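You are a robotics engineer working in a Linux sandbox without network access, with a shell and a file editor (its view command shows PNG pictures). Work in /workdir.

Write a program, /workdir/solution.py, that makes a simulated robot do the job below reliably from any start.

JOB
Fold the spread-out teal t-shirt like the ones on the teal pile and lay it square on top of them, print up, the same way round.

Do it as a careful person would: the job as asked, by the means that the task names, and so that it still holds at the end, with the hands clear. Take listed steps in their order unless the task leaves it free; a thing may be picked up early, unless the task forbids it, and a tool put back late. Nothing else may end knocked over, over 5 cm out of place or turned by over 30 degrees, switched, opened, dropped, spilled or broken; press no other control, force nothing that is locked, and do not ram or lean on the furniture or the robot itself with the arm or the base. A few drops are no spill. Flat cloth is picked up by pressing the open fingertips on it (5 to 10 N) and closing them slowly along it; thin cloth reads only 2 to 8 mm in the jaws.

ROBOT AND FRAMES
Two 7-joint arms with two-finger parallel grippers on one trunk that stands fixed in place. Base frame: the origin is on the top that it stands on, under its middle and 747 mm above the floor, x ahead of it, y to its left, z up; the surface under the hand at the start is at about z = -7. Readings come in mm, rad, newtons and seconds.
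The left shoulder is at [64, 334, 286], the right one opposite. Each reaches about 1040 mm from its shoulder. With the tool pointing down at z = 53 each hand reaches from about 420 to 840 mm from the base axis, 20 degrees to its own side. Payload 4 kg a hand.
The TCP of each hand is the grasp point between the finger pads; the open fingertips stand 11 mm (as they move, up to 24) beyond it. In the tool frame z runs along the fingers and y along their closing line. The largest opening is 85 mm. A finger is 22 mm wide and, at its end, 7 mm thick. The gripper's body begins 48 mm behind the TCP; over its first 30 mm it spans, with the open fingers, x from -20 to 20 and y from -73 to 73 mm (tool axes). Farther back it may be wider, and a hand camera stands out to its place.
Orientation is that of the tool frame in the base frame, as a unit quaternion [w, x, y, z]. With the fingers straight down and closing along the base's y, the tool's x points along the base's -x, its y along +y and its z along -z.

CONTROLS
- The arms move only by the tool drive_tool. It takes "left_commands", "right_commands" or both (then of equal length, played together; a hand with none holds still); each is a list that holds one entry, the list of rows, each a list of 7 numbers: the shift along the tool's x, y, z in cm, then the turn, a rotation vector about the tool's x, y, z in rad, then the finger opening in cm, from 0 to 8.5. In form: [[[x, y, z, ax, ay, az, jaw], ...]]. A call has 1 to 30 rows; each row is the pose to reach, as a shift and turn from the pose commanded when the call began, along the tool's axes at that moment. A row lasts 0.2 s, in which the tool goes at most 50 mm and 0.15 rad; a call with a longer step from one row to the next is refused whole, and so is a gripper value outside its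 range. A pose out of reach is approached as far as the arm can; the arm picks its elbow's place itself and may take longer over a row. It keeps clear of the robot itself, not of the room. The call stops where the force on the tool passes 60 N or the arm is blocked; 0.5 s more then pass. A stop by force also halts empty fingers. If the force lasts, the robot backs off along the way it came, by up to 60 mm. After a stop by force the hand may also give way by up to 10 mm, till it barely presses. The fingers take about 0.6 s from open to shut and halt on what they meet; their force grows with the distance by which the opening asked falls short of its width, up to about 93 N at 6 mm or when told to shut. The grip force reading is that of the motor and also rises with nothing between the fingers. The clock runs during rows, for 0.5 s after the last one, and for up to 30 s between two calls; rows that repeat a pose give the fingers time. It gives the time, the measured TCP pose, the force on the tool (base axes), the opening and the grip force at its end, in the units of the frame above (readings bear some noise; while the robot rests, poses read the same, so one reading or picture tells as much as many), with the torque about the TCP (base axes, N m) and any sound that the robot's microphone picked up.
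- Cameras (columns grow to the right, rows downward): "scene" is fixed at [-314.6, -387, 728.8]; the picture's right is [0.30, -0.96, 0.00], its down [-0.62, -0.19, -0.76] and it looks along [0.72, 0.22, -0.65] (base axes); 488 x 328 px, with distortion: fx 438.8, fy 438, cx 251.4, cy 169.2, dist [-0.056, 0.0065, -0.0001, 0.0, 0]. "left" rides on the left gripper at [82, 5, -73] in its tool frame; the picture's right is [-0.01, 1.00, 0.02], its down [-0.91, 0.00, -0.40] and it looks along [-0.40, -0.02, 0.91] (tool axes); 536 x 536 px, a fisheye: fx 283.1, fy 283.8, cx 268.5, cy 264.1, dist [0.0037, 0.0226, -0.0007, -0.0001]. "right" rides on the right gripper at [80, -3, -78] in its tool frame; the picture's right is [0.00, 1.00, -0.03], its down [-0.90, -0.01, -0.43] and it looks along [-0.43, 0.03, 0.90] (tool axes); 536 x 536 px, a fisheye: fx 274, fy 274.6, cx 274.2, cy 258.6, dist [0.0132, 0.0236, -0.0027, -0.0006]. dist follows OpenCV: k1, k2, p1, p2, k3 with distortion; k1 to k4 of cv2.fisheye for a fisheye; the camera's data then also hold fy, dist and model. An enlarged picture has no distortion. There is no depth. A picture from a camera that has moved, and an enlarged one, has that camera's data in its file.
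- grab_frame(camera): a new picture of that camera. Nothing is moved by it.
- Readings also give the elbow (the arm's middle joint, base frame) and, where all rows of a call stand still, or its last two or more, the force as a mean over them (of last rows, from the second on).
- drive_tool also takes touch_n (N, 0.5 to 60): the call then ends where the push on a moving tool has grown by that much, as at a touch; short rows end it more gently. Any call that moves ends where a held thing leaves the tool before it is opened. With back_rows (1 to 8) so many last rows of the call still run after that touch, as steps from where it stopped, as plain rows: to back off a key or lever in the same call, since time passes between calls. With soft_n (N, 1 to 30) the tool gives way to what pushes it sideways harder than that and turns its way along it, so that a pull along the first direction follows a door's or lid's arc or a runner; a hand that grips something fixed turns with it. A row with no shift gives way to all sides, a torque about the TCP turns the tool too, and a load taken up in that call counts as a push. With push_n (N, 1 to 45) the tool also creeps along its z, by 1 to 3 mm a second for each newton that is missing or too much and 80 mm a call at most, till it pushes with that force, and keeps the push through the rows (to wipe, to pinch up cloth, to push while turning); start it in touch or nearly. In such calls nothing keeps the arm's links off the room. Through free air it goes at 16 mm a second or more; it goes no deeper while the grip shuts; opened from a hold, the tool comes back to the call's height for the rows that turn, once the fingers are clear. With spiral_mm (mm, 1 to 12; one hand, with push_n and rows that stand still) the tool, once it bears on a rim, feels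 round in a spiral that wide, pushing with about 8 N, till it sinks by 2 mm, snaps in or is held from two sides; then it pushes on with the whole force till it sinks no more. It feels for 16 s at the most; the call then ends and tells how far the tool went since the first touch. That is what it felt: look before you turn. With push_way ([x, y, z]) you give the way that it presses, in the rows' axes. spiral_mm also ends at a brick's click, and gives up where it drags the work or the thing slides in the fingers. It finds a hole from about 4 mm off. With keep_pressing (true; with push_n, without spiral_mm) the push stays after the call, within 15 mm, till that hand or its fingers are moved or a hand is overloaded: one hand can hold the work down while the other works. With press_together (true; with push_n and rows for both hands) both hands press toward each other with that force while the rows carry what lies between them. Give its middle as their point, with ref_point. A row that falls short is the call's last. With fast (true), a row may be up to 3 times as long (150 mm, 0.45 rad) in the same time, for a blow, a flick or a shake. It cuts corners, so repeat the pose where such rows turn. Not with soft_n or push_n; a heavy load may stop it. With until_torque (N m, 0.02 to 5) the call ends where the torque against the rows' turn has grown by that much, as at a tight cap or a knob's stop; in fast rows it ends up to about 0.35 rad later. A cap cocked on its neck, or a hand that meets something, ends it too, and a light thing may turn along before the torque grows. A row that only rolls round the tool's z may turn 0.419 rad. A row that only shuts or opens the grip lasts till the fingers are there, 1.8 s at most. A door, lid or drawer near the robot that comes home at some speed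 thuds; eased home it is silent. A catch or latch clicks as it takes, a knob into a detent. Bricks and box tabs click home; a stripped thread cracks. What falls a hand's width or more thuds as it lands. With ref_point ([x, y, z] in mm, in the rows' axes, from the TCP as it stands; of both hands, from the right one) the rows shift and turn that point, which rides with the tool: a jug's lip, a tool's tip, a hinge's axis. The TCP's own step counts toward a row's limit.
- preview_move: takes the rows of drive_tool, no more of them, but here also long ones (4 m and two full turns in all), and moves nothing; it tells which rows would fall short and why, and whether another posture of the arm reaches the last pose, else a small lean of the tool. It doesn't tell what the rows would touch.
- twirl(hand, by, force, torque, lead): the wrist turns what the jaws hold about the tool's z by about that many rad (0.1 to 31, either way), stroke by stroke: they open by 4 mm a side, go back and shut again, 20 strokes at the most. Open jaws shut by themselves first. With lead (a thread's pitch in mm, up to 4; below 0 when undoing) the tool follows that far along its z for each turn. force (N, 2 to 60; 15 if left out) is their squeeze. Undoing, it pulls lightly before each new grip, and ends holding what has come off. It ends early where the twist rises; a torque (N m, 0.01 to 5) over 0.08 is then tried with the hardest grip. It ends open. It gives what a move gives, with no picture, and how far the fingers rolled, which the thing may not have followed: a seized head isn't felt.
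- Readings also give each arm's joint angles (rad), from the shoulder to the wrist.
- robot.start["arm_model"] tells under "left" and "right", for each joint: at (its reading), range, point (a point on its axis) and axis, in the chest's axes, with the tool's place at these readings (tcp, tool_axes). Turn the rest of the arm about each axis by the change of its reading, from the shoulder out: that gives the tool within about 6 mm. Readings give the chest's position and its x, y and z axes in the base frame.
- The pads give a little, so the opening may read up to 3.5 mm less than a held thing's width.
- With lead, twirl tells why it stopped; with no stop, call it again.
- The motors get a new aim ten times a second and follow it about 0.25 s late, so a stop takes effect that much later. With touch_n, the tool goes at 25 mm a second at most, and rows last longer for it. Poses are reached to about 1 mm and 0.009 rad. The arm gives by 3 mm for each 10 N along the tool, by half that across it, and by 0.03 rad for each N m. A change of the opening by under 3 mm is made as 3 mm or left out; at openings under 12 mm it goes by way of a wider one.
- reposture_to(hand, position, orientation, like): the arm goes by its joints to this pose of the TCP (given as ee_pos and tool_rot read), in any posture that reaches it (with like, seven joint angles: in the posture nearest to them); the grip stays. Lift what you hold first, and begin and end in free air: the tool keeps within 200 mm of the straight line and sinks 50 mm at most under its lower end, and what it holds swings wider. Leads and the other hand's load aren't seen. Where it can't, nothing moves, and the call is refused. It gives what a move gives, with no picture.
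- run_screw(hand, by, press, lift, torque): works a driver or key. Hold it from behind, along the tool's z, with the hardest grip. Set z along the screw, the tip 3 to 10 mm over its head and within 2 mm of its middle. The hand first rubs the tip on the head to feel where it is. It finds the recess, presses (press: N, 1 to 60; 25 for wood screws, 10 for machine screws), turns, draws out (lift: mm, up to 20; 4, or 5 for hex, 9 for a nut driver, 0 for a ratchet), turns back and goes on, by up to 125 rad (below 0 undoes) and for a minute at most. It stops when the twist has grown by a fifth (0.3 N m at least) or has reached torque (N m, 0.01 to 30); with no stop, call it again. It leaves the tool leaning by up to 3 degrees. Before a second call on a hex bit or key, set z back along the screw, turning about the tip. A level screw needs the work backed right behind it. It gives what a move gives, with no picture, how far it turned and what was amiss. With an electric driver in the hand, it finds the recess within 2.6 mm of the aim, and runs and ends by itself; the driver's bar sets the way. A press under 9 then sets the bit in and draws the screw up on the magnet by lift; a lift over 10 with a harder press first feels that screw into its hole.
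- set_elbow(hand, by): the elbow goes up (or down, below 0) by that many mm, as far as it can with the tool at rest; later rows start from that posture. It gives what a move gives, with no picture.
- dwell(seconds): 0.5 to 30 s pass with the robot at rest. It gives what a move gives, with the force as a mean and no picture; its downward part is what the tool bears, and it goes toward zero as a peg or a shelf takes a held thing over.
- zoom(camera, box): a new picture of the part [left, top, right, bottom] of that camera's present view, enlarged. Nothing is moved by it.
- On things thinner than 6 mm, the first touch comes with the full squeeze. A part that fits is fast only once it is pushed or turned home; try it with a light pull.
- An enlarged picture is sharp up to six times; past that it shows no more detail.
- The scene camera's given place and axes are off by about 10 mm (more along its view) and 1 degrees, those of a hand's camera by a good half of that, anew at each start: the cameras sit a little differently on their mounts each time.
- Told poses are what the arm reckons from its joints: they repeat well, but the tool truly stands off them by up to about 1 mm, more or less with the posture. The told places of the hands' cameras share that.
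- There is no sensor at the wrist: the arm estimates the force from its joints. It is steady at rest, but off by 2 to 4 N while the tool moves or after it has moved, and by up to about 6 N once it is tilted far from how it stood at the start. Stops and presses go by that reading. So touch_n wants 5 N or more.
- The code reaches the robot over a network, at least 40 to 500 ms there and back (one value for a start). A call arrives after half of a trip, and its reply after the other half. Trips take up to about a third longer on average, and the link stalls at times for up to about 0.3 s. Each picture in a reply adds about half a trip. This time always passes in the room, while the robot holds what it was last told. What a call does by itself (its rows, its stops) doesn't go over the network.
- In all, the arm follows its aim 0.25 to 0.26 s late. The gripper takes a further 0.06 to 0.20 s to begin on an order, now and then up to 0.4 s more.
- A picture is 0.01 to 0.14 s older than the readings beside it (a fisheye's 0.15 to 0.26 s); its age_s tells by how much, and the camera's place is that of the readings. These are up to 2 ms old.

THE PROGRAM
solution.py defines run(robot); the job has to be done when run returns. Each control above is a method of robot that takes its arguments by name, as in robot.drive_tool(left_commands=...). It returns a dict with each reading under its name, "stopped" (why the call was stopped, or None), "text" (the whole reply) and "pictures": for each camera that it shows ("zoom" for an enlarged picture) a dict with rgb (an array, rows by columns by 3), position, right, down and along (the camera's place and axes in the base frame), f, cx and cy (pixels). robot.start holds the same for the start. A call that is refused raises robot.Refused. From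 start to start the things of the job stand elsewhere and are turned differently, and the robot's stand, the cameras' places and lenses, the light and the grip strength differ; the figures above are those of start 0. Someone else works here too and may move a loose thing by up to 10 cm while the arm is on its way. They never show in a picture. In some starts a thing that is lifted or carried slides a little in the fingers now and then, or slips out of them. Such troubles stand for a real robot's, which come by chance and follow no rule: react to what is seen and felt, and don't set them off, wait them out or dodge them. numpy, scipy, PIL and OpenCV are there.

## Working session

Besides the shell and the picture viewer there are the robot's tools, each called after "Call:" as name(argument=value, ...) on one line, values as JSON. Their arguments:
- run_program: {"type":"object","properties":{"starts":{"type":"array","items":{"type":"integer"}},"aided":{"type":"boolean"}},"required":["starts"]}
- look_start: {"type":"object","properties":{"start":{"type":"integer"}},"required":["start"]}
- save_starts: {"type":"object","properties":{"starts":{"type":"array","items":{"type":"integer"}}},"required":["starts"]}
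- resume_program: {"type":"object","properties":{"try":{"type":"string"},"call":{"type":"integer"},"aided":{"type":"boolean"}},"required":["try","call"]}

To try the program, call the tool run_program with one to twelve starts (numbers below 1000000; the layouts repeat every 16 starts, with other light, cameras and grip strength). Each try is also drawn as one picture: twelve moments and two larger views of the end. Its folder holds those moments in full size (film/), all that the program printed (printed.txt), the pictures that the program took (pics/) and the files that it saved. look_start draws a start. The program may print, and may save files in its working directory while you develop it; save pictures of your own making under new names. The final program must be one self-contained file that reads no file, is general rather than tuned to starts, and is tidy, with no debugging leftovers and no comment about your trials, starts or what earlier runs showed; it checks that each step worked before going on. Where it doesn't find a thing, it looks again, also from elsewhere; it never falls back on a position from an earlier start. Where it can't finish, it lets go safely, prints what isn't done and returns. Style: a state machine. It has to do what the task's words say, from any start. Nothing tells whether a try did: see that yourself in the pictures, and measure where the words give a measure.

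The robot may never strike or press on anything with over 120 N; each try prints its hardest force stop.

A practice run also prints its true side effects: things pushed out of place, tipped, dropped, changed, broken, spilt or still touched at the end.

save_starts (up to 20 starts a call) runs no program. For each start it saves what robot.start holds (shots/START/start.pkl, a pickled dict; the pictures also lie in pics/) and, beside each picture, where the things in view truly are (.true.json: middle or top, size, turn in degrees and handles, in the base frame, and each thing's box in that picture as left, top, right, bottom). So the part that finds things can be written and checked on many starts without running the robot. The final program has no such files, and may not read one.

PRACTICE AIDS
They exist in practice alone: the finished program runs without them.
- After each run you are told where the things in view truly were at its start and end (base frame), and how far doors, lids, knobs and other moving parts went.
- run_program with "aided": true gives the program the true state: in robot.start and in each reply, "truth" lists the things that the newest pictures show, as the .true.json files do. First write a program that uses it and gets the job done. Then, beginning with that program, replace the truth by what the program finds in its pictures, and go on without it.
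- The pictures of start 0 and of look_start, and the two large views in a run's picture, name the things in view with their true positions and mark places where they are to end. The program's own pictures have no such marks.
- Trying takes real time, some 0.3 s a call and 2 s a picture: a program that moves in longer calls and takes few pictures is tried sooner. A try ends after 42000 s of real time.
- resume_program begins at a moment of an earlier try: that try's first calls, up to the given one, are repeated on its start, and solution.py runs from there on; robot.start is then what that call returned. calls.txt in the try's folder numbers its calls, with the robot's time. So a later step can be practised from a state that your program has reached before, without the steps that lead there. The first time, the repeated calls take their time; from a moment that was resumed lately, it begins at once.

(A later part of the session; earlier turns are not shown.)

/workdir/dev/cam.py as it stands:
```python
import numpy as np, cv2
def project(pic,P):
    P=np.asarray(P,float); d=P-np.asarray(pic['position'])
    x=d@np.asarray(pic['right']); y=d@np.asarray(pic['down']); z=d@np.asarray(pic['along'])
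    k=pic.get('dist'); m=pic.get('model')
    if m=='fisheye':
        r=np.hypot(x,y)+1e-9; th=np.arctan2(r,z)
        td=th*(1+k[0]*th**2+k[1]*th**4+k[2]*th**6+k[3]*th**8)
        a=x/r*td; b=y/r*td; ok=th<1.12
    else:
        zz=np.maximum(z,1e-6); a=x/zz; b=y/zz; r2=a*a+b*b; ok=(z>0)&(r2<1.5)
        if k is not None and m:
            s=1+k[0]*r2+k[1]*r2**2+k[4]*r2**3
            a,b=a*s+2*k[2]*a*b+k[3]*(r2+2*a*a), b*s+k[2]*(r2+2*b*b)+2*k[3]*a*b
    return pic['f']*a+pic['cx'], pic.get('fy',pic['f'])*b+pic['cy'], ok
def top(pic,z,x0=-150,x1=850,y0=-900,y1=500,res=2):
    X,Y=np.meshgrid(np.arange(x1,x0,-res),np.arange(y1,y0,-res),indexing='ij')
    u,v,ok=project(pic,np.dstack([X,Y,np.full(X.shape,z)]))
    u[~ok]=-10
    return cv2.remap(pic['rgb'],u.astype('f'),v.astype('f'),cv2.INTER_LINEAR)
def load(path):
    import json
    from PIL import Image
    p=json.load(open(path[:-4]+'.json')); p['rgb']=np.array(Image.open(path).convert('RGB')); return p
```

View /workdir/pics/tops.png

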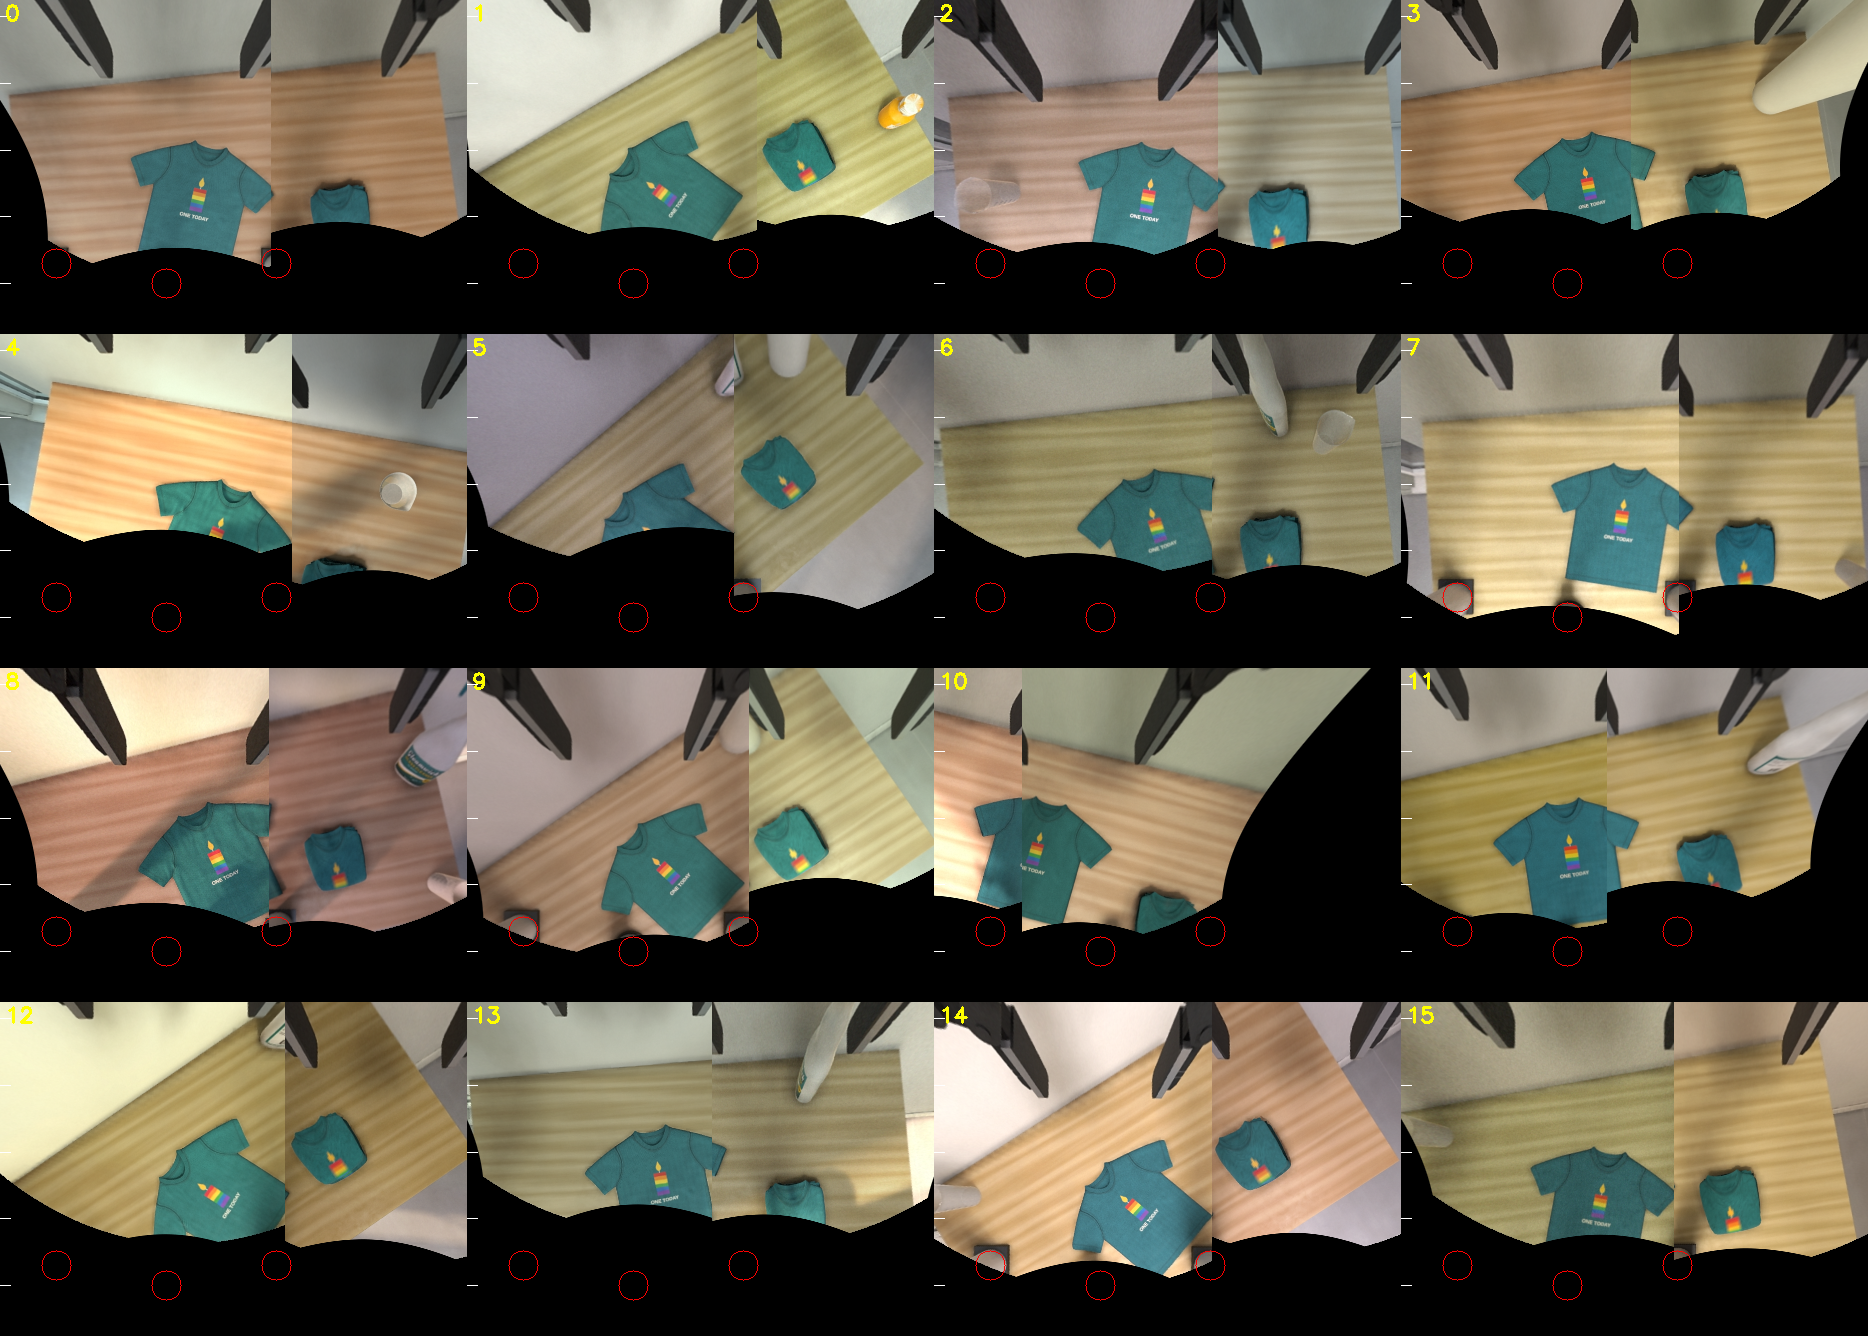

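```bash
cd /workdir; cat > dev/lib.py <<'E'
import numpy as np, cv2, time
from scipy.spatial.transform import Rotation as Rot, Slerp
SIDES=('left','right')
def unit(a): return np.array([np.cos(a),np.sin(a),0.])
UP=np.array([0,0,1.])
def down(cam):
    """fingers down, camera side (tool x) toward the heading cam"""
    x=unit(cam); z=-UP
    return np.column_stack([x,np.cross(z,x),z])
def lean(R,toward,ang):
    """lean the hand's body toward heading"""
    return Rot.from_rotvec(np.cross(UP,unit(toward))*ang).as_matrix()@R
def quat(R):
    x,y,z,w=Rot.from_matrix(R).as_quat(); return [float(w),float(x),float(y),float(z)]
class Bot:
    def __init__(s,robot):
        s.r=robot; s.last=robot.start; s.jaw={h:min(85,robot.start[h+'_gripper_width']) for h in SIDES}
        for h in SIDES:
            if robot.start[h+'_grip_force']>10: s.jaw[h]=0
        s.cmd={h:s.pose(h) for h in SIDES}
    def pose(s,h):
        w,x,y,z=s.last[h+'_tool_rot']
        return np.array(s.last[h+'_ee_pos'],float),Rot.from_quat([x,y,z,w]).as_matrix()
    def sync(s,hs=SIDES):
        for h in hs: s.cmd[h]=s.pose(h)
    def show(s,tag,hs=SIDES):
        l=s.last
        print(tag,'t',l['clock'],l['stopped'] or '',' | '.join(f"{h[0]} p{l[h+'_ee_pos']} F{l[h+'_wrist_force']} w{l[h+'_gripper_width']} g{l[h+'_grip_force']}" for h in hs))
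    def repost(s,h,p,R,like=None):
        kw={} if like is None else {'like':[float(a) for a in like]}
        s.last=s.r.reposture_to(hand=h,position=[float(a) for a in p],orientation=quat(R),**kw); s.sync([h])
    def move(s,paths,speed=150,turn=0.6,minrows=1,**kw):
        """paths: hand -> list of (p,R,jaw); None keeps"""
        cur={h:(s.cmd[h][0],s.cmd[h][1],s.jaw[h]) for h in paths}
        rows={h:[] for h in paths}
        for i in range(len(next(iter(paths.values())))):
            nxt={h:tuple(c if v is None else v for c,v in zip(cur[h],paths[h][i])) for h in paths}
            rv={h:Rot.from_matrix(cur[h][1].T@nxt[h][1]).as_rotvec() for h in paths}
            n=max(minrows,*[int(np.ceil(max(np.linalg.norm(nxt[h][0]-cur[h][0])/(speed*.2),np.linalg.norm(rv[h])/(turn*.2))-1e-6)) for h in paths])
            for h in paths:
                for k in range(1,n+1):
                    t=k/n
                    rows[h].append((cur[h][0]+t*(np.asarray(nxt[h][0])-cur[h][0]),cur[h][1]@Rot.from_rotvec(rv[h]*t).as_matrix(),cur[h][2]+t*(nxt[h][2]-cur[h][2])))
            cur=nxt
        N=len(next(iter(rows.values())))
        for a in range(0,N,30):
            args={}
            for h in paths:
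                p0,R0=s.cmd[h]
                args[h+'_commands']=[[[float(v) for v in (*(R0.T@(p-p0)/10),*Rot.from_matrix(R0.T@R).as_rotvec(),np.clip(j/10,0,8.5))] for p,R,j in rows[h][a:a+30]]]
            s.last=s.r.drive_tool(**args,**kw)
            for h in paths:
                p,R,j=rows[h][a:a+30][-1]; s.cmd[h]=(p,R); s.jaw[h]=j
                if s.last['stopped'] or 'push_n' in kw or np.linalg.norm(s.pose(h)[0]-p)>8: s.sync([h])
            if s.last['stopped']: break
        return s.last
    def pic(s,c):
        r=s.r.grab_frame(camera=c); s.truth=r.get('truth'); return r['pictures'][c]
    def zoom_at(s,P,size,c='scene'):
        pic=s.scene if hasattr(s,'scene') else None
        if pic is None: pic=s.scene=s.r.start['pictures'].get('scene') or s.pic('scene')
        d=np.asarray(P,float)-pic['position']; z=d@pic['along']
        u=pic['cx']+pic['f']*(d@pic['right'])/z; v=pic['cy']+pic['f']*(d@pic['down'])/z; r=pic['f']*size/2/z
        H,W=pic['rgb'].shape[:2]
        r=s.r.zoom(camera=c,box=[int(max(0,u-r)),int(max(0,v-r*.75)),int(min(W,u+r)),int(min(H,v+r*.75))]); s.truth=r.get('truth')
        return r['pictures']['zoom']
def shirt_of(truth):
    if isinstance(truth,dict): truth=truth['things']
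    return [t for t in truth if t['name']=='teal t-shirt'][0]
E
cat > dev/e1.py <<'E'
def run(robot):
    b=Bot(robot); T=shirt_of(robot.start['truth']); print(T)
    c=np.array(T['own_corners']); hem=(c[0]+c[1])/2; u=np.array(T['neck'])-hem; u[2]=0; u/=np.linalg.norm(u); v=np.cross(UP,u); hem[2]=0
    a=np.arctan2(u[1],u[0])
    t0=time.time()
    b.repost('left',[300,0,300],down(0)); print(b.last['text'])
    b.repost('right',[330,-440,200],down(0)); print(b.last['text'])
    b.pic('left'); b.pic('right')
    robot.zoom(camera='left',box=[100,50,436,386])
    P={'left':hem+305*u+130*v,'right':hem+305*u-130*v}
    b.move({'left':[(P['left']+60*UP,down(a+np.pi/2),40)],'right':[(P['right']+100*UP,down(a-np.pi/2),40)]}); print(b.last['text'], b.last['pictures'].keys())
    b.move({h:[(P[h]+40*UP,None,40)] for h in SIDES}); b.show('above')
    for h in SIDES:
        b.move({h:[(P[h]+0*UP,None,40)]},speed=10,touch_n=5); print(b.last['text'])
    b.move({h:[(None,None,40)] for h in SIDES},minrows=5,push_n=7); b.show('press')
    b.zoom_at(P['right'],250)
    b.move({h:[(None,None,0)] for h in SIDES},minrows=12,push_n=7); b.show('closed');print(b.last['text'])
    b.zoom_at(P['right'],250)
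    b.move({h:[(P[h]+80*UP,None,0)] for h in SIDES},speed=60); b.show('lift')
    b.zoom_at(P['right'],250); b.pic('right')
    b.move({h:[(P[h]+220*UP-50*u,None,0)] for h in SIDES},speed=100); b.show('lift')
    b.pic('scene')
    b.move({h:[(P[h]+380*UP-50*u,None,0)] for h in SIDES},speed=100); b.show('lift')
    b.pic('scene'); print(b.truth)
    print(time.time()-t0)
E
cat dev/lib.py dev/e1.py > solution.py
```

```text
(no output)
```

Call:
run_program(starts=[11], aided=true)

```text
start 11: the program ran to its end; ended at 58 s after 20 calls; force stops 0; side effects: club tee is still touched; picture: runs/003_start11/film.png
truly, at the start (base frame, mm): teal t-shirt middle [279.0, -6.0, 2.0], its own corners (two of the hem, then the upper outer ends) [[79.0, 100.0, 2.0], [120.0, -166.0, 4.0], [398.0, -199.0, 3.0], [334.0, 214.0, 3.0]], the middle of its top edge [439.0, 19.0, 2.0], 100% lying open; folded teal t-shirt middle [266.0, -409.0, 30.0], turned -75.0 degrees; folded teal t-shirt middle [266.0, -418.0, 10.0], turned -77.0 degrees; spray bottle middle [567.0, -590.0, 135.0], turned 94.0 degrees
truly, at the end (base frame, mm): teal t-shirt middle [350.0, 6.0, 242.0], its own corners (two of the hem, then the upper outer ends) [[303.0, 131.0, 68.0], [353.0, -124.0, 68.0], [370.0, -190.0, 319.0], [310.0, 194.0, 315.0]], the middle of its top edge [382.0, 11.0, 341.0], 19% lying open
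.8]
right_tool_rot: [0.0, 0.759, -0.651, -0.002]
right_wrist_force: [1.1, 0.8, 2.3]
right_moment: [-0.18, 0.16, -0.07]
right_gripper_width: 40.0
right_grip_force: 0.2
right_joint angles: [0.707, 0.7, 0.251, 1.951, -0.33, 0.531, -1.642]
right_elbow: [271.0, -157.9, 607.0]
right joints allow a turn about the tool's z of: [1.745, -6.109]
chest position: [0.1, -0.0, 285.9]
chest axes: [[1.0, 0.0, 0.0], [0.0, 1.0, 0.0], [0.0, 0.0, 1.0]]
stopped in row 11 (right hand): the force on the tool changed by as much as was asked; the commanded pose now lies on the row's line, as far along as the tool got
press t 28.0  l p[381.6, 140.6, 23.8] F[-1.3, 1.3, 6.9] w40.0 g0.6 | r p[420.9, -114.6, 24.3] F[-0.2, -0.2, 6.9] w40.5 g1.3
closed t 51.4  l p[381.6, 140.3, 25.6] F[-3.9, 0.7, 8.4] w2.7 g50.5 | r p[420.2, -114.2, 26.1] F[-1.3, -0.1, 7.5] w2.4 g52.2
clock: 51.4
left_ee_pos: [381.6, 140.3, 25.6]
left_tool_rot: [0.002, 0.652, 0.758, -0.004]
left_wrist_force: [-3.9, 0.7, 8.4]
left_mean force: [-1.96, 0.84, 7.1]
left_moment: [-0.24, -0.35, 0.0]
left_gripper_width: 2.7
left_grip_force: 50.5
left_joint angles: [1.1, 0.78, 0.841, 2.126, -0.983, 0.693, -1.292]
left_elbow: [202.9, 67.0, 582.0]
right_ee_pos: [420.2, -114.2, 26.1]
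right_tool_rot: [-0.003, 0.758, -0.652, -0.003]
right_wrist_force: [-1.3, -0.1, 7.5]
right_mean force: [-0.29, -0.71, 7.12]
right_moment: [0.05, -0.15, 0.01]
right_gripper_width: 2.4
right_grip_force: 52.2
right_joint angles: [0.705, 0.695, 0.251, 1.957, -0.339, 0.529, -1.637]
right_elbow: [269.9, -159.0, 607.9]
left joints allow a turn about the tool's z of: [6.283, -1.92]
right joints allow a turn about the tool's z of: [1.745, -6.109]
chest position: [0.1, -0.0, 285.9]
chest axes: [[1.0, 0.0, 0.0002], [0.0, 1.0, 0.0], [-0.0002, 0.0, 1.0]]
lift t 53.1  l p[380.9, 141.8, 78.1] F[-1.2, 0.9, 1.1] w2.7 g50.3 | r p[420.5, -116.1, 77.6] F[0.8, 0.9, 0.3] w2.4 g52.2
lift t 55.6  l p[330.8, 133.6, 217.2] F[-1.7, 0.4, 0.6] w2.7 g50.5 | r p[370.8, -123.3, 217.5] F[1.4, 1.8, -0.2] w2.4 g51.9
lift t 58.0  l p[331.6, 132.4, 378.0] F[-2.0, 0.3, 0.6] w2.7 g51.2 | r p[371.1, -122.1, 378.0] F[0.5, 0.5, -0.2] w2.4 g51.3
[{'name': 'teal t-shirt', 'centre': [350.0, 6.0, 242.0], 'corners': [[330.0, 183.0, 278.0], [298.0, 191.0, 307.0], [356.0, -192.0, 311.0], [373.0, -186.0, 313.0]], 'top_z': 364.0, 'own_corners': [[302.0, 130.0, 68.0], [351.0, -125.0, 68.0], [370.0, -190.0, 319.0], [310.0, 195.0, 316.0]], 'lies_open': 0.19, 'neck': [382.0, 11.0, 341.0]}]
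258.6005148887634
```

```bash
cd /workdir; ls runs/003_start11 runs/003_start11/pics runs/003_start11/film; cat runs/003_start11/calls.txt | cut -c1-200; grep -n "ee_pos\|dict_keys\|stopped" runs/003_start11/printed.txt
```

```text
runs/003_start11:
calls.txt
film
film.png
pics
printed.txt
solution.py

runs/003_start11/film:
00_0s.png
01_10s.png
02_10s.png
03_16s.png
04_21s.png
05_26s.png
06_26s.png
07_51s.png
08_56s.png
09_58s.png
10_58s.png
11_58s.png

runs/003_start11/pics:
000_left.json
000_left.png
000_right.json
000_right.png
000_scene.json
000_scene.png
005_left.json
005_left.png
006_right.json
006_right.png
007_zoom.json
007_zoom.png
015_zoom.json
015_zoom.png
018_zoom.json
018_zoom.png
020_zoom.json
020_zoom.png
021_right.json
021_right.png
023_scene.json
023_scene.png
025_scene.json
025_scene.png
1 9.7 s reposture_to
2 15.9 s reposture_to
3 16.0 s grab_frame
4 16.2 s grab_frame
5 16.3 s zoom
6 20.0 s drive_tool
7 21.0 s drive_tool
8 23.6 s drive_tool
9 26.4 s drive_tool
10 28.0 s drive_tool
11 28.1 s zoom
12 51.4 s drive_tool
13 51.5 s zoom
14 53.1 s drive_tool
15 53.2 s zoom
16 53.4 s grab_frame
17 55.6 s drive_tool
18 55.7 s grab_frame
19 58.0 s drive_tool
20 58.0 s grab_frame
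3:left_ee_pos: [299.9, 0.0, 299.9]
11:right_ee_pos: [463.1, -283.6, 268.3]
22:left_ee_pos: [300.0, 0.0, 299.9]
30:right_ee_pos: [330.1, -440.6, 200.0]
41:left_ee_pos: [381.3, 141.5, 59.4]
49:right_ee_pos: [420.7, -114.1, 100.5]
60:chest axes: [[1.0, 0.0, 0.0], [0.0, 1.0, 0.0], [0.0, 0.0, 1.0]] dict_keys([])
63:left_ee_pos: [381.4, 140.7, 24.1]
71:right_ee_pos: [420.6, -114.9, 40.6]
82:stopped in row 10 (left hand): the force on the tool changed by as much as was asked; the commanded pose now lies on the row's line, as far along as the tool got
84:left_ee_pos: [381.3, 140.6, 24.4]
92:right_ee_pos: [421.2, -114.5, 24.8]
103:stopped in row 11 (right hand): the force on the tool changed by as much as was asked; the commanded pose now lies on the row's line, as far along as the tool got
107:left_ee_pos: [381.6, 140.3, 25.6]
116:right_ee_pos: [420.2, -114.2, 26.1]
```

View /workdir/runs/003_start11/film.png

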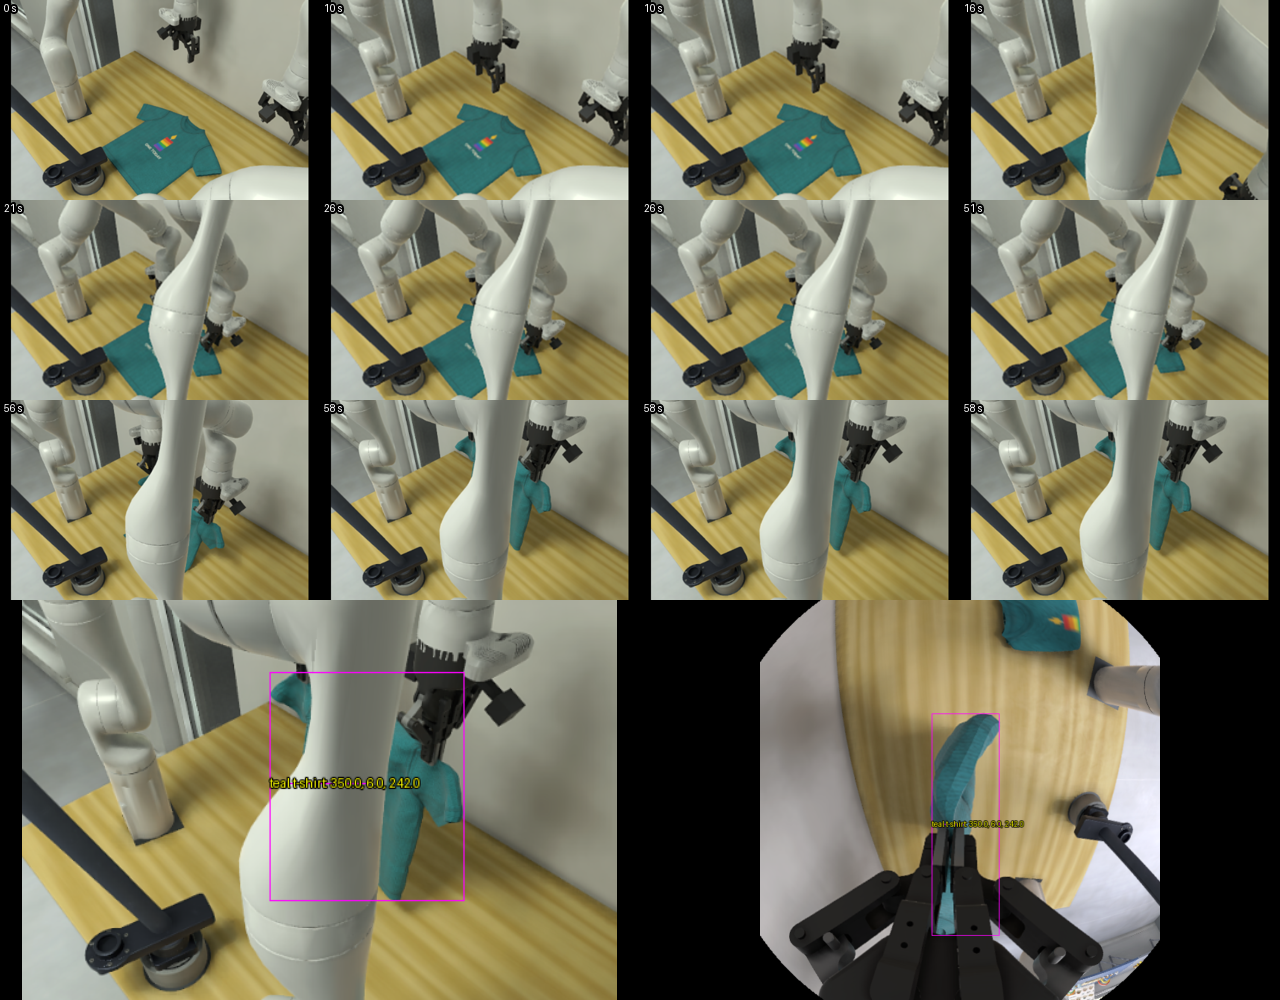

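```bash
cd /workdir; cat > dev/mont.py <<'E'
import sys
from PIL import Image, ImageDraw
out,cols,w=sys.argv[1],int(sys.argv[2]),int(sys.argv[3]); fs=sys.argv[4:]
ims=[Image.open(f).convert('RGB') for f in fs]
ims=[i.resize((w,int(i.height*w/i.width)),Image.LANCZOS) for i in ims]
for i,f in zip(ims,fs): ImageDraw.Draw(i).text((3,3),f.replace('runs/','').replace('/pics',''),fill=(255,255,0))
rows=[ims[i:i+cols] for i in range(0,len(ims),cols)]
W=Image.new('RGB',(w*cols,sum(max(i.height for i in r) for r in rows)));y=0
for r in rows:
    for k,i in enumerate(r): W.paste(i,(k*w,y))
    y+=max(i.height for i in r)
W.save(out)
E
python3 dev/mont.py pics/m.png 3 560 runs/003_start11/pics/0{05,06,07,18,20,21}*.png; cat runs/003_start11/pics/007_zoom.json; python3 -c "
from PIL import Image;print(Image.open('runs/003_start11/pics/007_zoom.png').size)"; which gcc g++ cc; python3 -m pip list 2>/dev/null; free -g
```

```text
{"position": [379.9, -3.8, 373.4], "right": [-0.074, -0.9966, -0.0364], "down": [-0.9074, 0.0522, 0.417], "along": [-0.4137, 0.0638, -0.9082], "f": 245.4, "cx": 276.7, "cy": 376.5, "age_s": 0.216}(536, 536)
               total        used        free      shared  buff/cache   available
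Mem:               3           0           3           0           0           3
Swap:              0           0           0which: no gcc in (/usr/local/sbin:/usr/local/bin:/usr/sbin:/usr/bin:/sbin:/bin)
which: no g++ in (/usr/local/sbin:/usr/local/bin:/usr/sbin:/usr/bin:/sbin:/bin)
which: no cc in (/usr/local/sbin:/usr/local/bin:/usr/sbin:/usr/bin:/sbin:/bin)
```

View /workdir/pics/m.png

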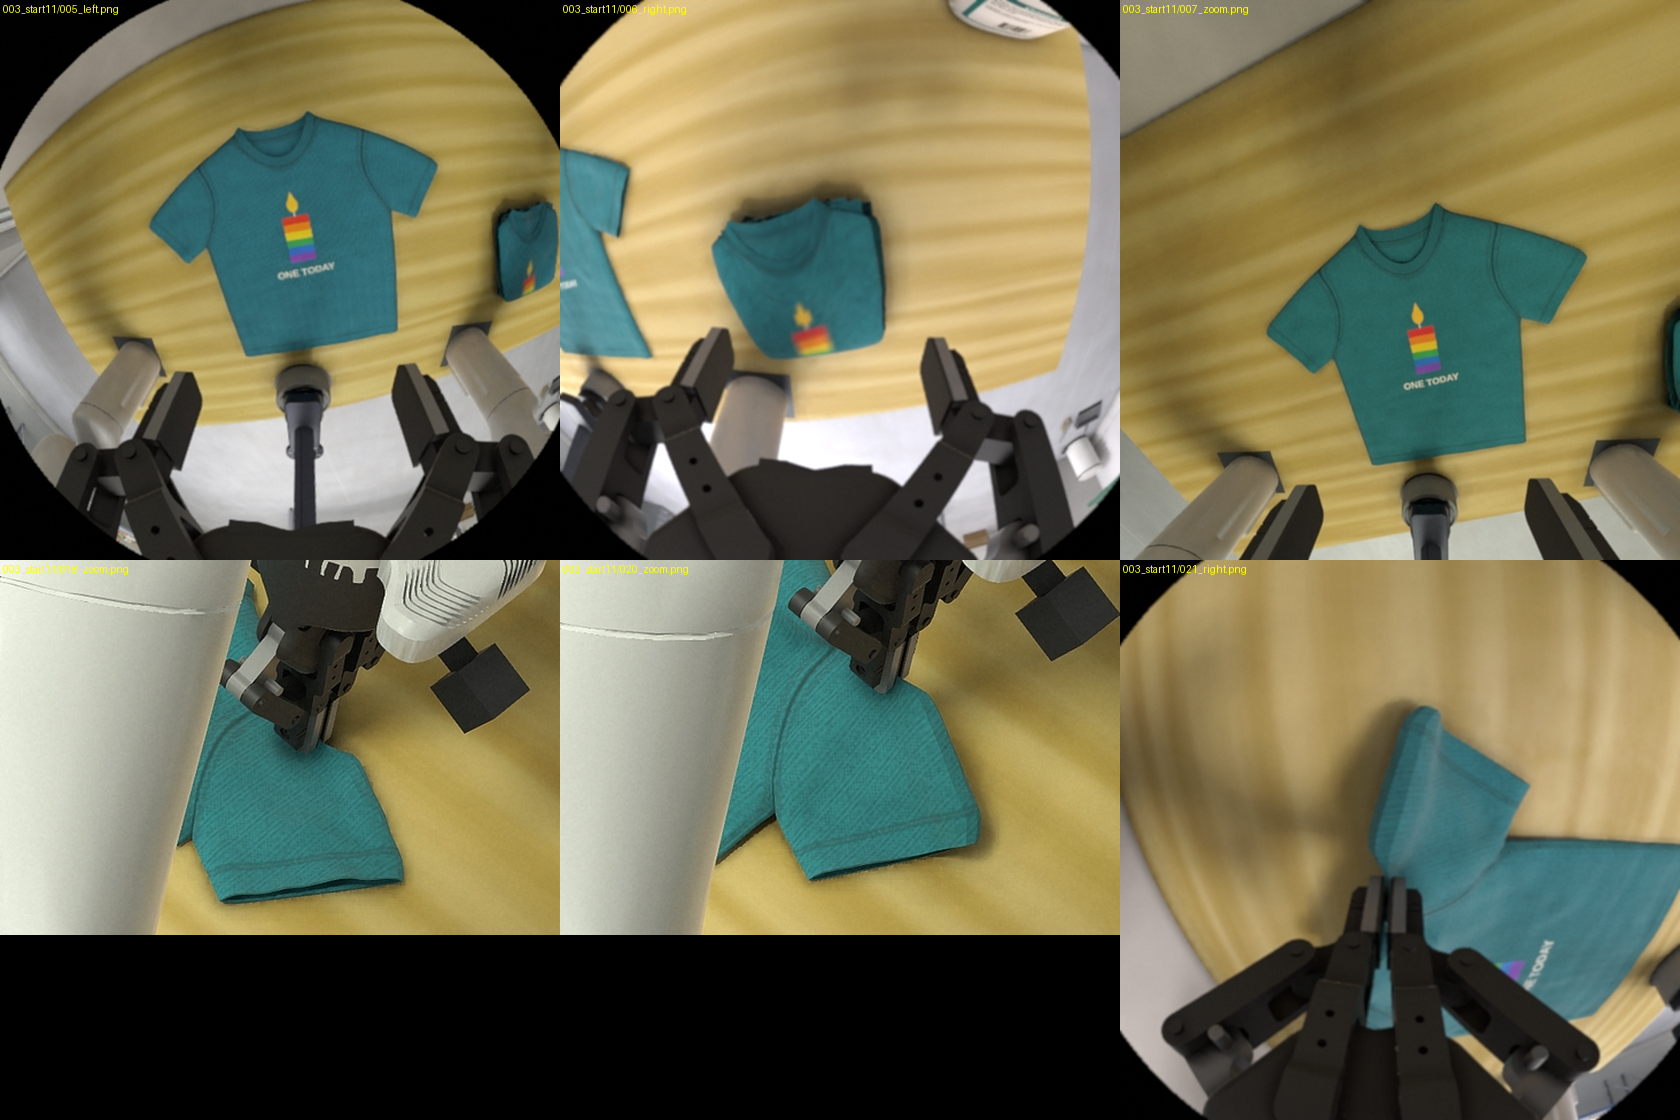

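```bash
cd /workdir; sed -n '2,/^def load/p' dev/cam.py | head -n -1 >> dev/lib.py; cat >> dev/lib.py <<'E'
def savetop(name,pic,z=0,**kw):
    kw=dict(dict(x0=0,x1=650,y0=-325,y1=325,res=1),**kw)
    im=top(pic,z,**kw)
    for x in range(-200,900,50):
        for y in range(-900,900,50):
            cv2.circle(im,(int((kw['y1']-y)/kw['res']),int((kw['x1']-x)/kw['res'])),1+(x%100==0 and y%100==0),(255,255,255) if y else (255,0,0),-1)
    cv2.imwrite(name+'.png',im[...,::-1])
E
cat > dev/e2.py <<'E'
def run(robot):
    b=Bot(robot); t0=time.time()
    a=0.1; u=unit(a); v=np.cross(UP,u); O=np.array([170,-30,0.]); sg={'left':1,'right':-1}
    def both(s,z,tilt=0,j=None): return {h:(O+s*u+sg[h]*130*v+z*UP,lean(down(a+sg[h]*np.pi/2),a+np.pi,tilt),j) for h in SIDES}
    def path(*w): return {h:[k[h] for k in w] for h in SIDES}
    b.move(path(both(320,325)),speed=120); b.show('far')
    b.move(path(both(20,50),both(0,35)),speed=100); b.show('laid'); print(b.last['text'])
    b.pic('left'); print(b.truth)
    b.move(path(both(0,35,0,40))); b.show('open')
    b.move(path(both(0,120,0,40))); b.show('up')
    b.pic('left')
    b.move({'left':[(np.array([330,0,300.]),down(0.3),85)],'right':[(np.array([380,-350,200.]),None,40)]},speed=240,turn=.7); b.show('look')
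    savetop('flipped',b.pic('left'),2); print(b.truth)
    print(time.time()-t0)
E
cat dev/lib.py dev/e2.py > solution.py
```

```text
(no output)
```

Call:
resume_program(try="003_start11", call=20, aided=true)

```text
start 11: the program ran to its end; ended at 71 s after 8 calls; force stops 0; side effects: none; picture: runs/004_start11/film.png
truly, at the start (base frame, mm): teal t-shirt middle [279.0, -6.0, 2.0], its own corners (two of the hem, then the upper outer ends) [[79.0, 100.0, 2.0], [120.0, -166.0, 4.0], [398.0, -199.0, 3.0], [334.0, 214.0, 3.0]], the middle of its top edge [439.0, 19.0, 2.0], 100% lying open; folded teal t-shirt middle [266.0, -409.0, 30.0], turned -75.0 degrees; folded teal t-shirt middle [266.0, -418.0, 10.0], turned -77.0 degrees; spray bottle middle [567.0, -590.0, 135.0], turned 94.0 degrees
truly, at the end (base frame, mm): teal t-shirt middle [289.0, -15.0, 5.0], its own corners (two of the hem, then the upper outer ends) [[447.0, 128.0, 2.0], [471.0, -128.0, 7.0], [243.0, -203.0, 1.0], [204.0, 154.0, 1.0]], the middle of its top edge [214.0, -26.0, 7.0], 87% lying open; folded teal t-shirt middle [266.0, -409.0, 30.0], turned -75.0 degrees; folded teal t-shirt middle [266.0, -418.0, 10.0], turned -77.0 degrees; spray bottle middle [567.0, -590.0, 135.0], turned 94.0 degrees
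0.2, 1.1]
left_moment: [-0.12, -0.22, -0.05]
left_gripper_width: 2.7
left_grip_force: 51.4
left_joint angles: [1.763, 0.585, 0.918, 2.48, -1.056, 0.527, -1.618]
left_elbow: [21.9, 96.1, 633.9]
right_ee_pos: [207.1, -154.7, 56.0]
right_tool_rot: [0.002, 0.741, -0.672, -0.002]
right_wrist_force: [2.0, 0.1, -0.1]
right_moment: [-0.09, 0.37, 0.06]
right_gripper_width: 2.4
right_grip_force: 51.1
right_joint angles: [0.841, 0.403, -0.026, 2.531, 0.038, 0.213, -2.377]
right_elbow: [174.0, -210.9, 673.0]
right hand out of reach, approached as far as the arm can: row 21 (row 21: joint 4 at its end (1 is at the shoulder); short by 9.0 mm and 0.0 rad)
left joints allow a turn about the tool's z of: [6.283, -1.571]
right joints allow a turn about the tool's z of: [0.873, -6.283]
chest position: [0.1, -0.0, 285.9]
chest axes: [[1.0, 0.0, 0.0], [0.0, 1.0, 0.0], [0.0, 0.0, 1.0]]
[{'name': 'teal t-shirt', 'centre': [291.0, -15.0, 9.0], 'corners': [[447.0, 128.0, 2.0], [177.0, 143.0, 17.0], [216.0, -194.0, 22.0], [472.0, -128.0, 7.0]], 'top_z': 49.0, 'own_corners': [[447.0, 128.0, 2.0], [472.0, -128.0, 7.0], [244.0, -202.0, 1.0], [205.0, 152.0, 1.0]], 'lies_open': 0.84, 'neck': [223.0, -22.0, 24.0]}, {'name': 'folded teal t-shirt', 'centre': [266.0, -409.0, 30.0], 'size': [163.0, 178.0, 20.0], 'yaw': -75.0, 'tilt': 0, 'foot_top_z': [20.0, 40.0]}]
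open t 66.5  l p[167.2, 100.8, 42.3] F[-1.0, 0.8, 1.7] w19.7 g0.1 | r p[206.2, -154.9, 54.6] F[1.5, 0.2, 0.3] w20.5 g0.1
up t 67.7  l p[156.7, 99.3, 120.0] F[-1.5, 1.2, 0.4] w40.5 g0.0 | r p[183.3, -159.1, 120.3] F[1.9, -0.1, -0.2] w40.5 g0.0
look t 71.2  l p[329.9, -0.6, 300.4] F[-0.3, 1.2, 0.6] w85.3 g0.1 | r p[380.3, -350.6, 199.7] F[1.0, -0.4, 0.7] w40.5 g0.1
[{'name': 'teal t-shirt', 'centre': [289.0, -15.0, 5.0], 'corners': [[447.0, 128.0, 2.0], [176.0, 141.0, 10.0], [210.0, -192.0, 7.0], [471.0, -128.0, 7.0]], 'top_z': 42.0, 'own_corners': [[447.0, 128.0, 2.0], [471.0, -128.0, 7.0], [243.0, -203.0, 1.0], [204.0, 154.0, 1.0]], 'lies_open': 0.87, 'neck': [214.0, -26.0, 7.0]}, {'name': 'folded teal t-shirt', 'centre': [266.0, -409.0, 30.0], 'size': [163.0, 178.0, 20.0], 'yaw': -75.0, 'tilt': 0, 'foot_top_z': [20.0, 40.0]}, {'name': 'folded teal t-shirt', 'centre': [266.0, -418.0, 10.0], 'size': [163.0, 178.0, 20.0], 'yaw': -77.0, 'tilt': 0, 'foot_top_z': [-2.0, 22.0]}, {'name': 'spray bottle', 'centre': [567.0, -590.0, 135.0], 'size': [111.0, 58.0, 270.0], 'yaw': 94.0, 'tilt': 0, 'foot_top_z': [0.0, 270.0]}]
61.63374042510986
```

```bash
cd /workdir; ls runs/004_start11 runs/004_start11/pics; cat runs/004_start11/calls.txt | tail -9; python3 dev/mont.py pics/m.png 2 600 runs/004_start11/pics/0*left.png runs/004_start11/flipped.png
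```

```text
runs/004_start11:
calls.txt
film
film.png
flipped.png
pics
printed.txt
solution.py

runs/004_start11/pics:
027_scene.json
027_scene.png
031_left.json
031_left.png
034_left.json
034_left.png
037_left.json
037_left.png
20 58.0 s grab_frame
21 60.1 s drive_tool
22 65.2 s drive_tool
23 65.3 s grab_frame
24 66.5 s drive_tool
25 67.7 s drive_tool
26 67.8 s grab_frame
27 71.2 s drive_tool
28 71.3 s grab_frame
```

View /workdir/pics/m.png

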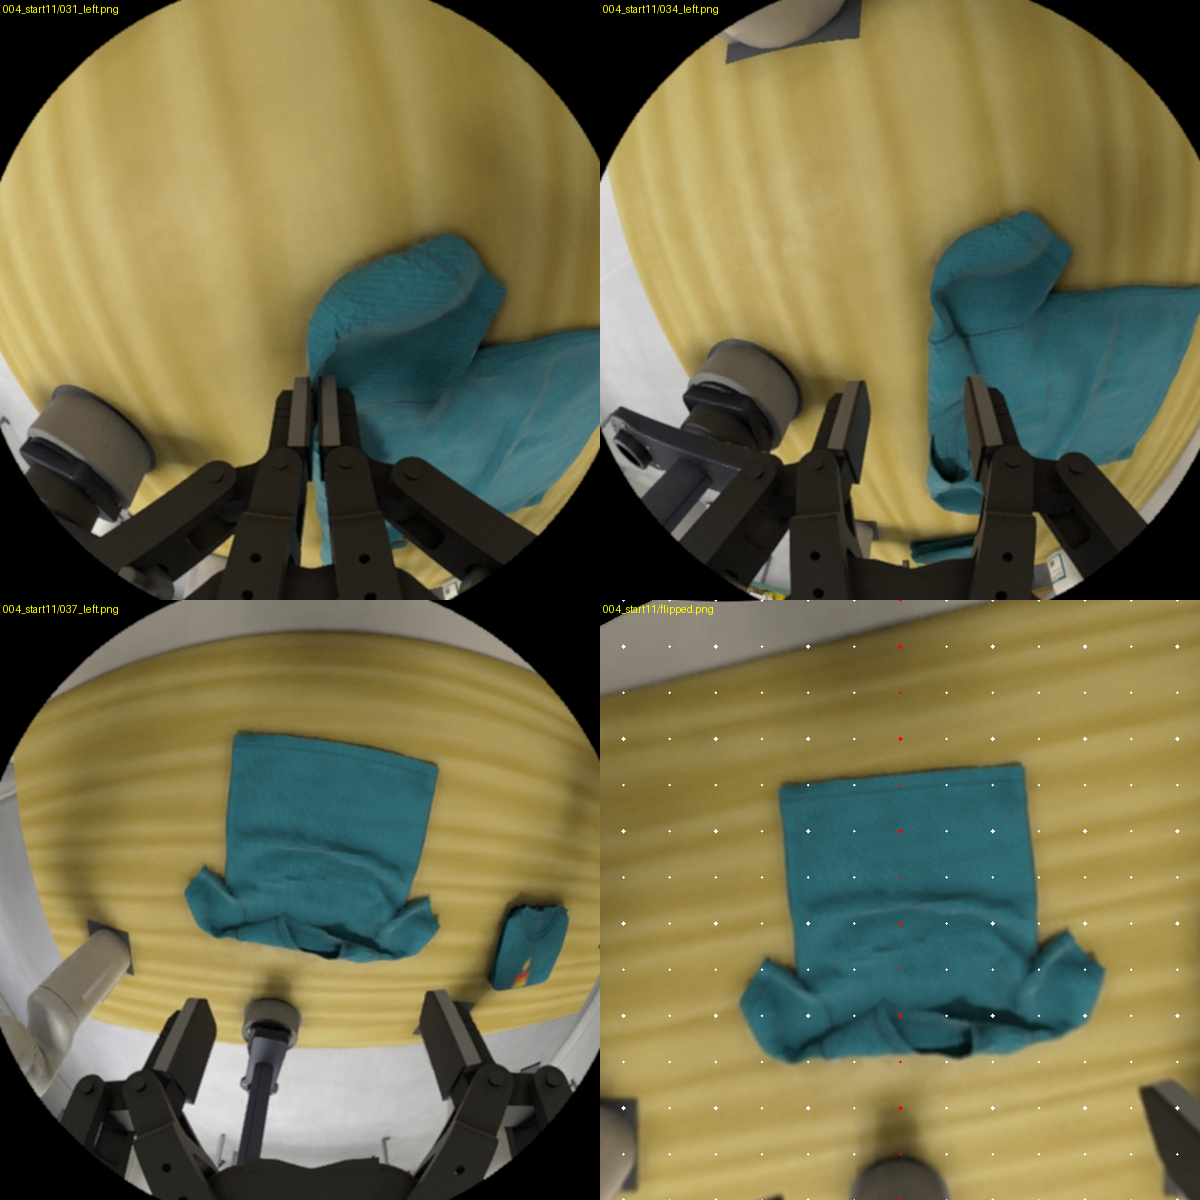

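```bash
cd /workdir; cat > dev/outline.py <<'E'
import sys;sys.path.insert(0,'dev')
from cam import *
def view(pic,O,a,z,s0,s1,t0,t1,res=.5):
    u=np.array([np.cos(a),np.sin(a),0]);v=np.array([-u[1],u[0],0])
    S,T=np.meshgrid(np.arange(s1,s0,-res),np.arange(t1,t0,-res),indexing='ij')
    x,y,ok=project(pic,np.array([O[0],O[1],z])+S[...,None]*u+T[...,None]*v)
    im=cv2.remap(pic['rgb'],x.astype('f'),y.astype('f'),cv2.INTER_CUBIC)
    for s in range(-400,500,20):
        for t in range(-400,400,20): cv2.circle(im,(int((t1-t)/res),int((s1-s)/res)),2 if s%100==0 and t%100==0 else 0,(255,255,255),-1)
    return im
a=view(load('runs/003_start11/pics/005_left.png'),(99.5,-33),np.radians(8.75),3,-30,390,-230,230)
b=view(load('runs/003_start11/pics/006_right.png'),(266,-409),np.radians(15),35,-210,210,-150,150)
cv2.rectangle(b,(300-163,420-178),(300+163,420+178),(255,0,255))
cv2.imwrite('pics/m.png',np.hstack([a,b])[...,::-1])
E
python3 dev/outline.py
```

```text
(no output)
```

View /workdir/pics/m.png

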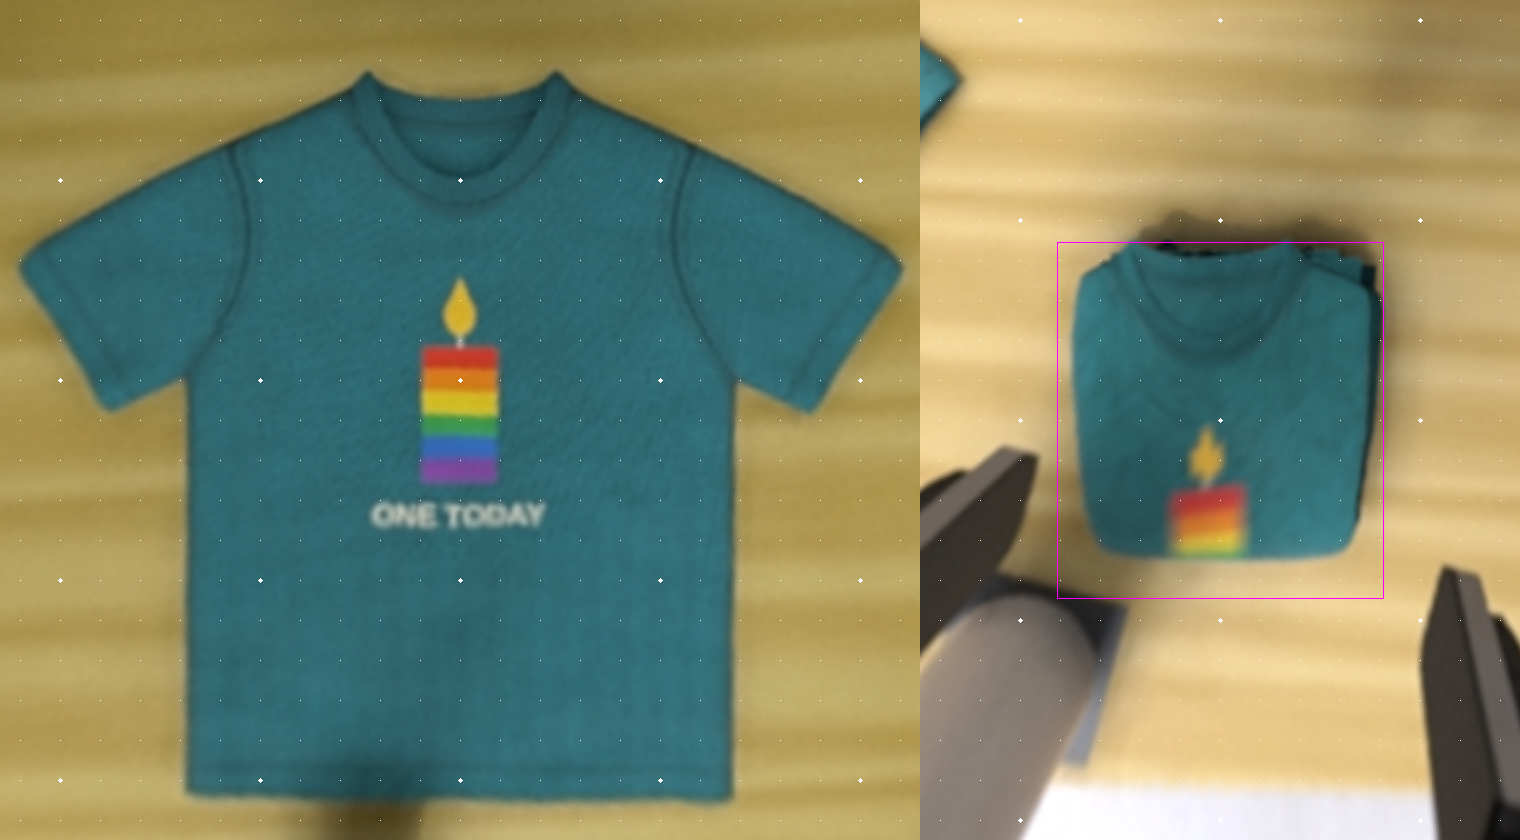

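```bash
cd /workdir; cat > dev/e3.py <<'E'
def run(robot):
    b=Bot(robot); t0=time.time()
    a=np.radians(8.75); u=unit(a); v=np.cross(UP,u); O=np.array([99.5,-33,0.])
    # roll the cameras outward
    b.move({h:[(None,down(np.pi+k*(np.pi+a)/3),30) for k in (1,2,3)] for h in SIDES},turn=2.0); b.show('rolled')
    sg=-1; S={'left':12,'right':312}; H={'left':85,'right':160}
    def both(t,z,tilt=0,j=None): 
        f=lambda q,h: q[h] if isinstance(q,dict) else q
        out={}
        for h in SIDES:
            R=lean(down(a),a+sg*np.pi/2,tilt)
            out[h]=(O+S[h]*u+sg*f(t,h)*v+f(z,h)*UP-23*R[:,2],R,j)
        return out
    def path(*w): return {h:[k[h] for k in w] for h in SIDES}
    b.move(path(both(78,80),both(78,15)),speed=240); b.show('above'); print(b.last['text'])
    b.move({h:[(None,None,None)] for h in SIDES},minrows=8,push_n=7); b.show('press')
    b.move({h:[(b.cmd[h][0]+(2 if h=='left' else -2)*u,None,0)] for h in SIDES},minrows=8,push_n=7); b.show('closed')
    b.pic('left')
    b.move(path(both({h:78-H[h]*.15 for h in H},{h:H[h]*.5 for h in H}),both({h:78-H[h]*.5 for h in H},H)),speed=100); b.show('lift')
    b.pic('left'); b.pic('right'); print(shirt_of(b.truth))
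    b.move(path(both({h:78-H[h]*.15 for h in H},{h:H[h]*.7 for h in H},.2),both(110,8,.5)),speed=100); b.show('down')
    b.pic('left'); b.pic('right'); print(shirt_of(b.truth))
    b.move(path(both(110,8,.5,20))); b.show('open')
    b.move(path(both(130,45,.5,20),both(130,100,0,20))); b.show('up')
    b.move({'left':[(np.array([300,0,300.]),down(0.0),85)],'right':[(np.array([430,-350,200.]),None,30)]},speed=240,turn=.7); b.show('look')
    savetop('fold1',b.pic('left'),2); print(shirt_of(b.truth))
    print(time.time()-t0)
E
cat dev/lib.py dev/e3.py > solution.py
```

```text
(no output)
```

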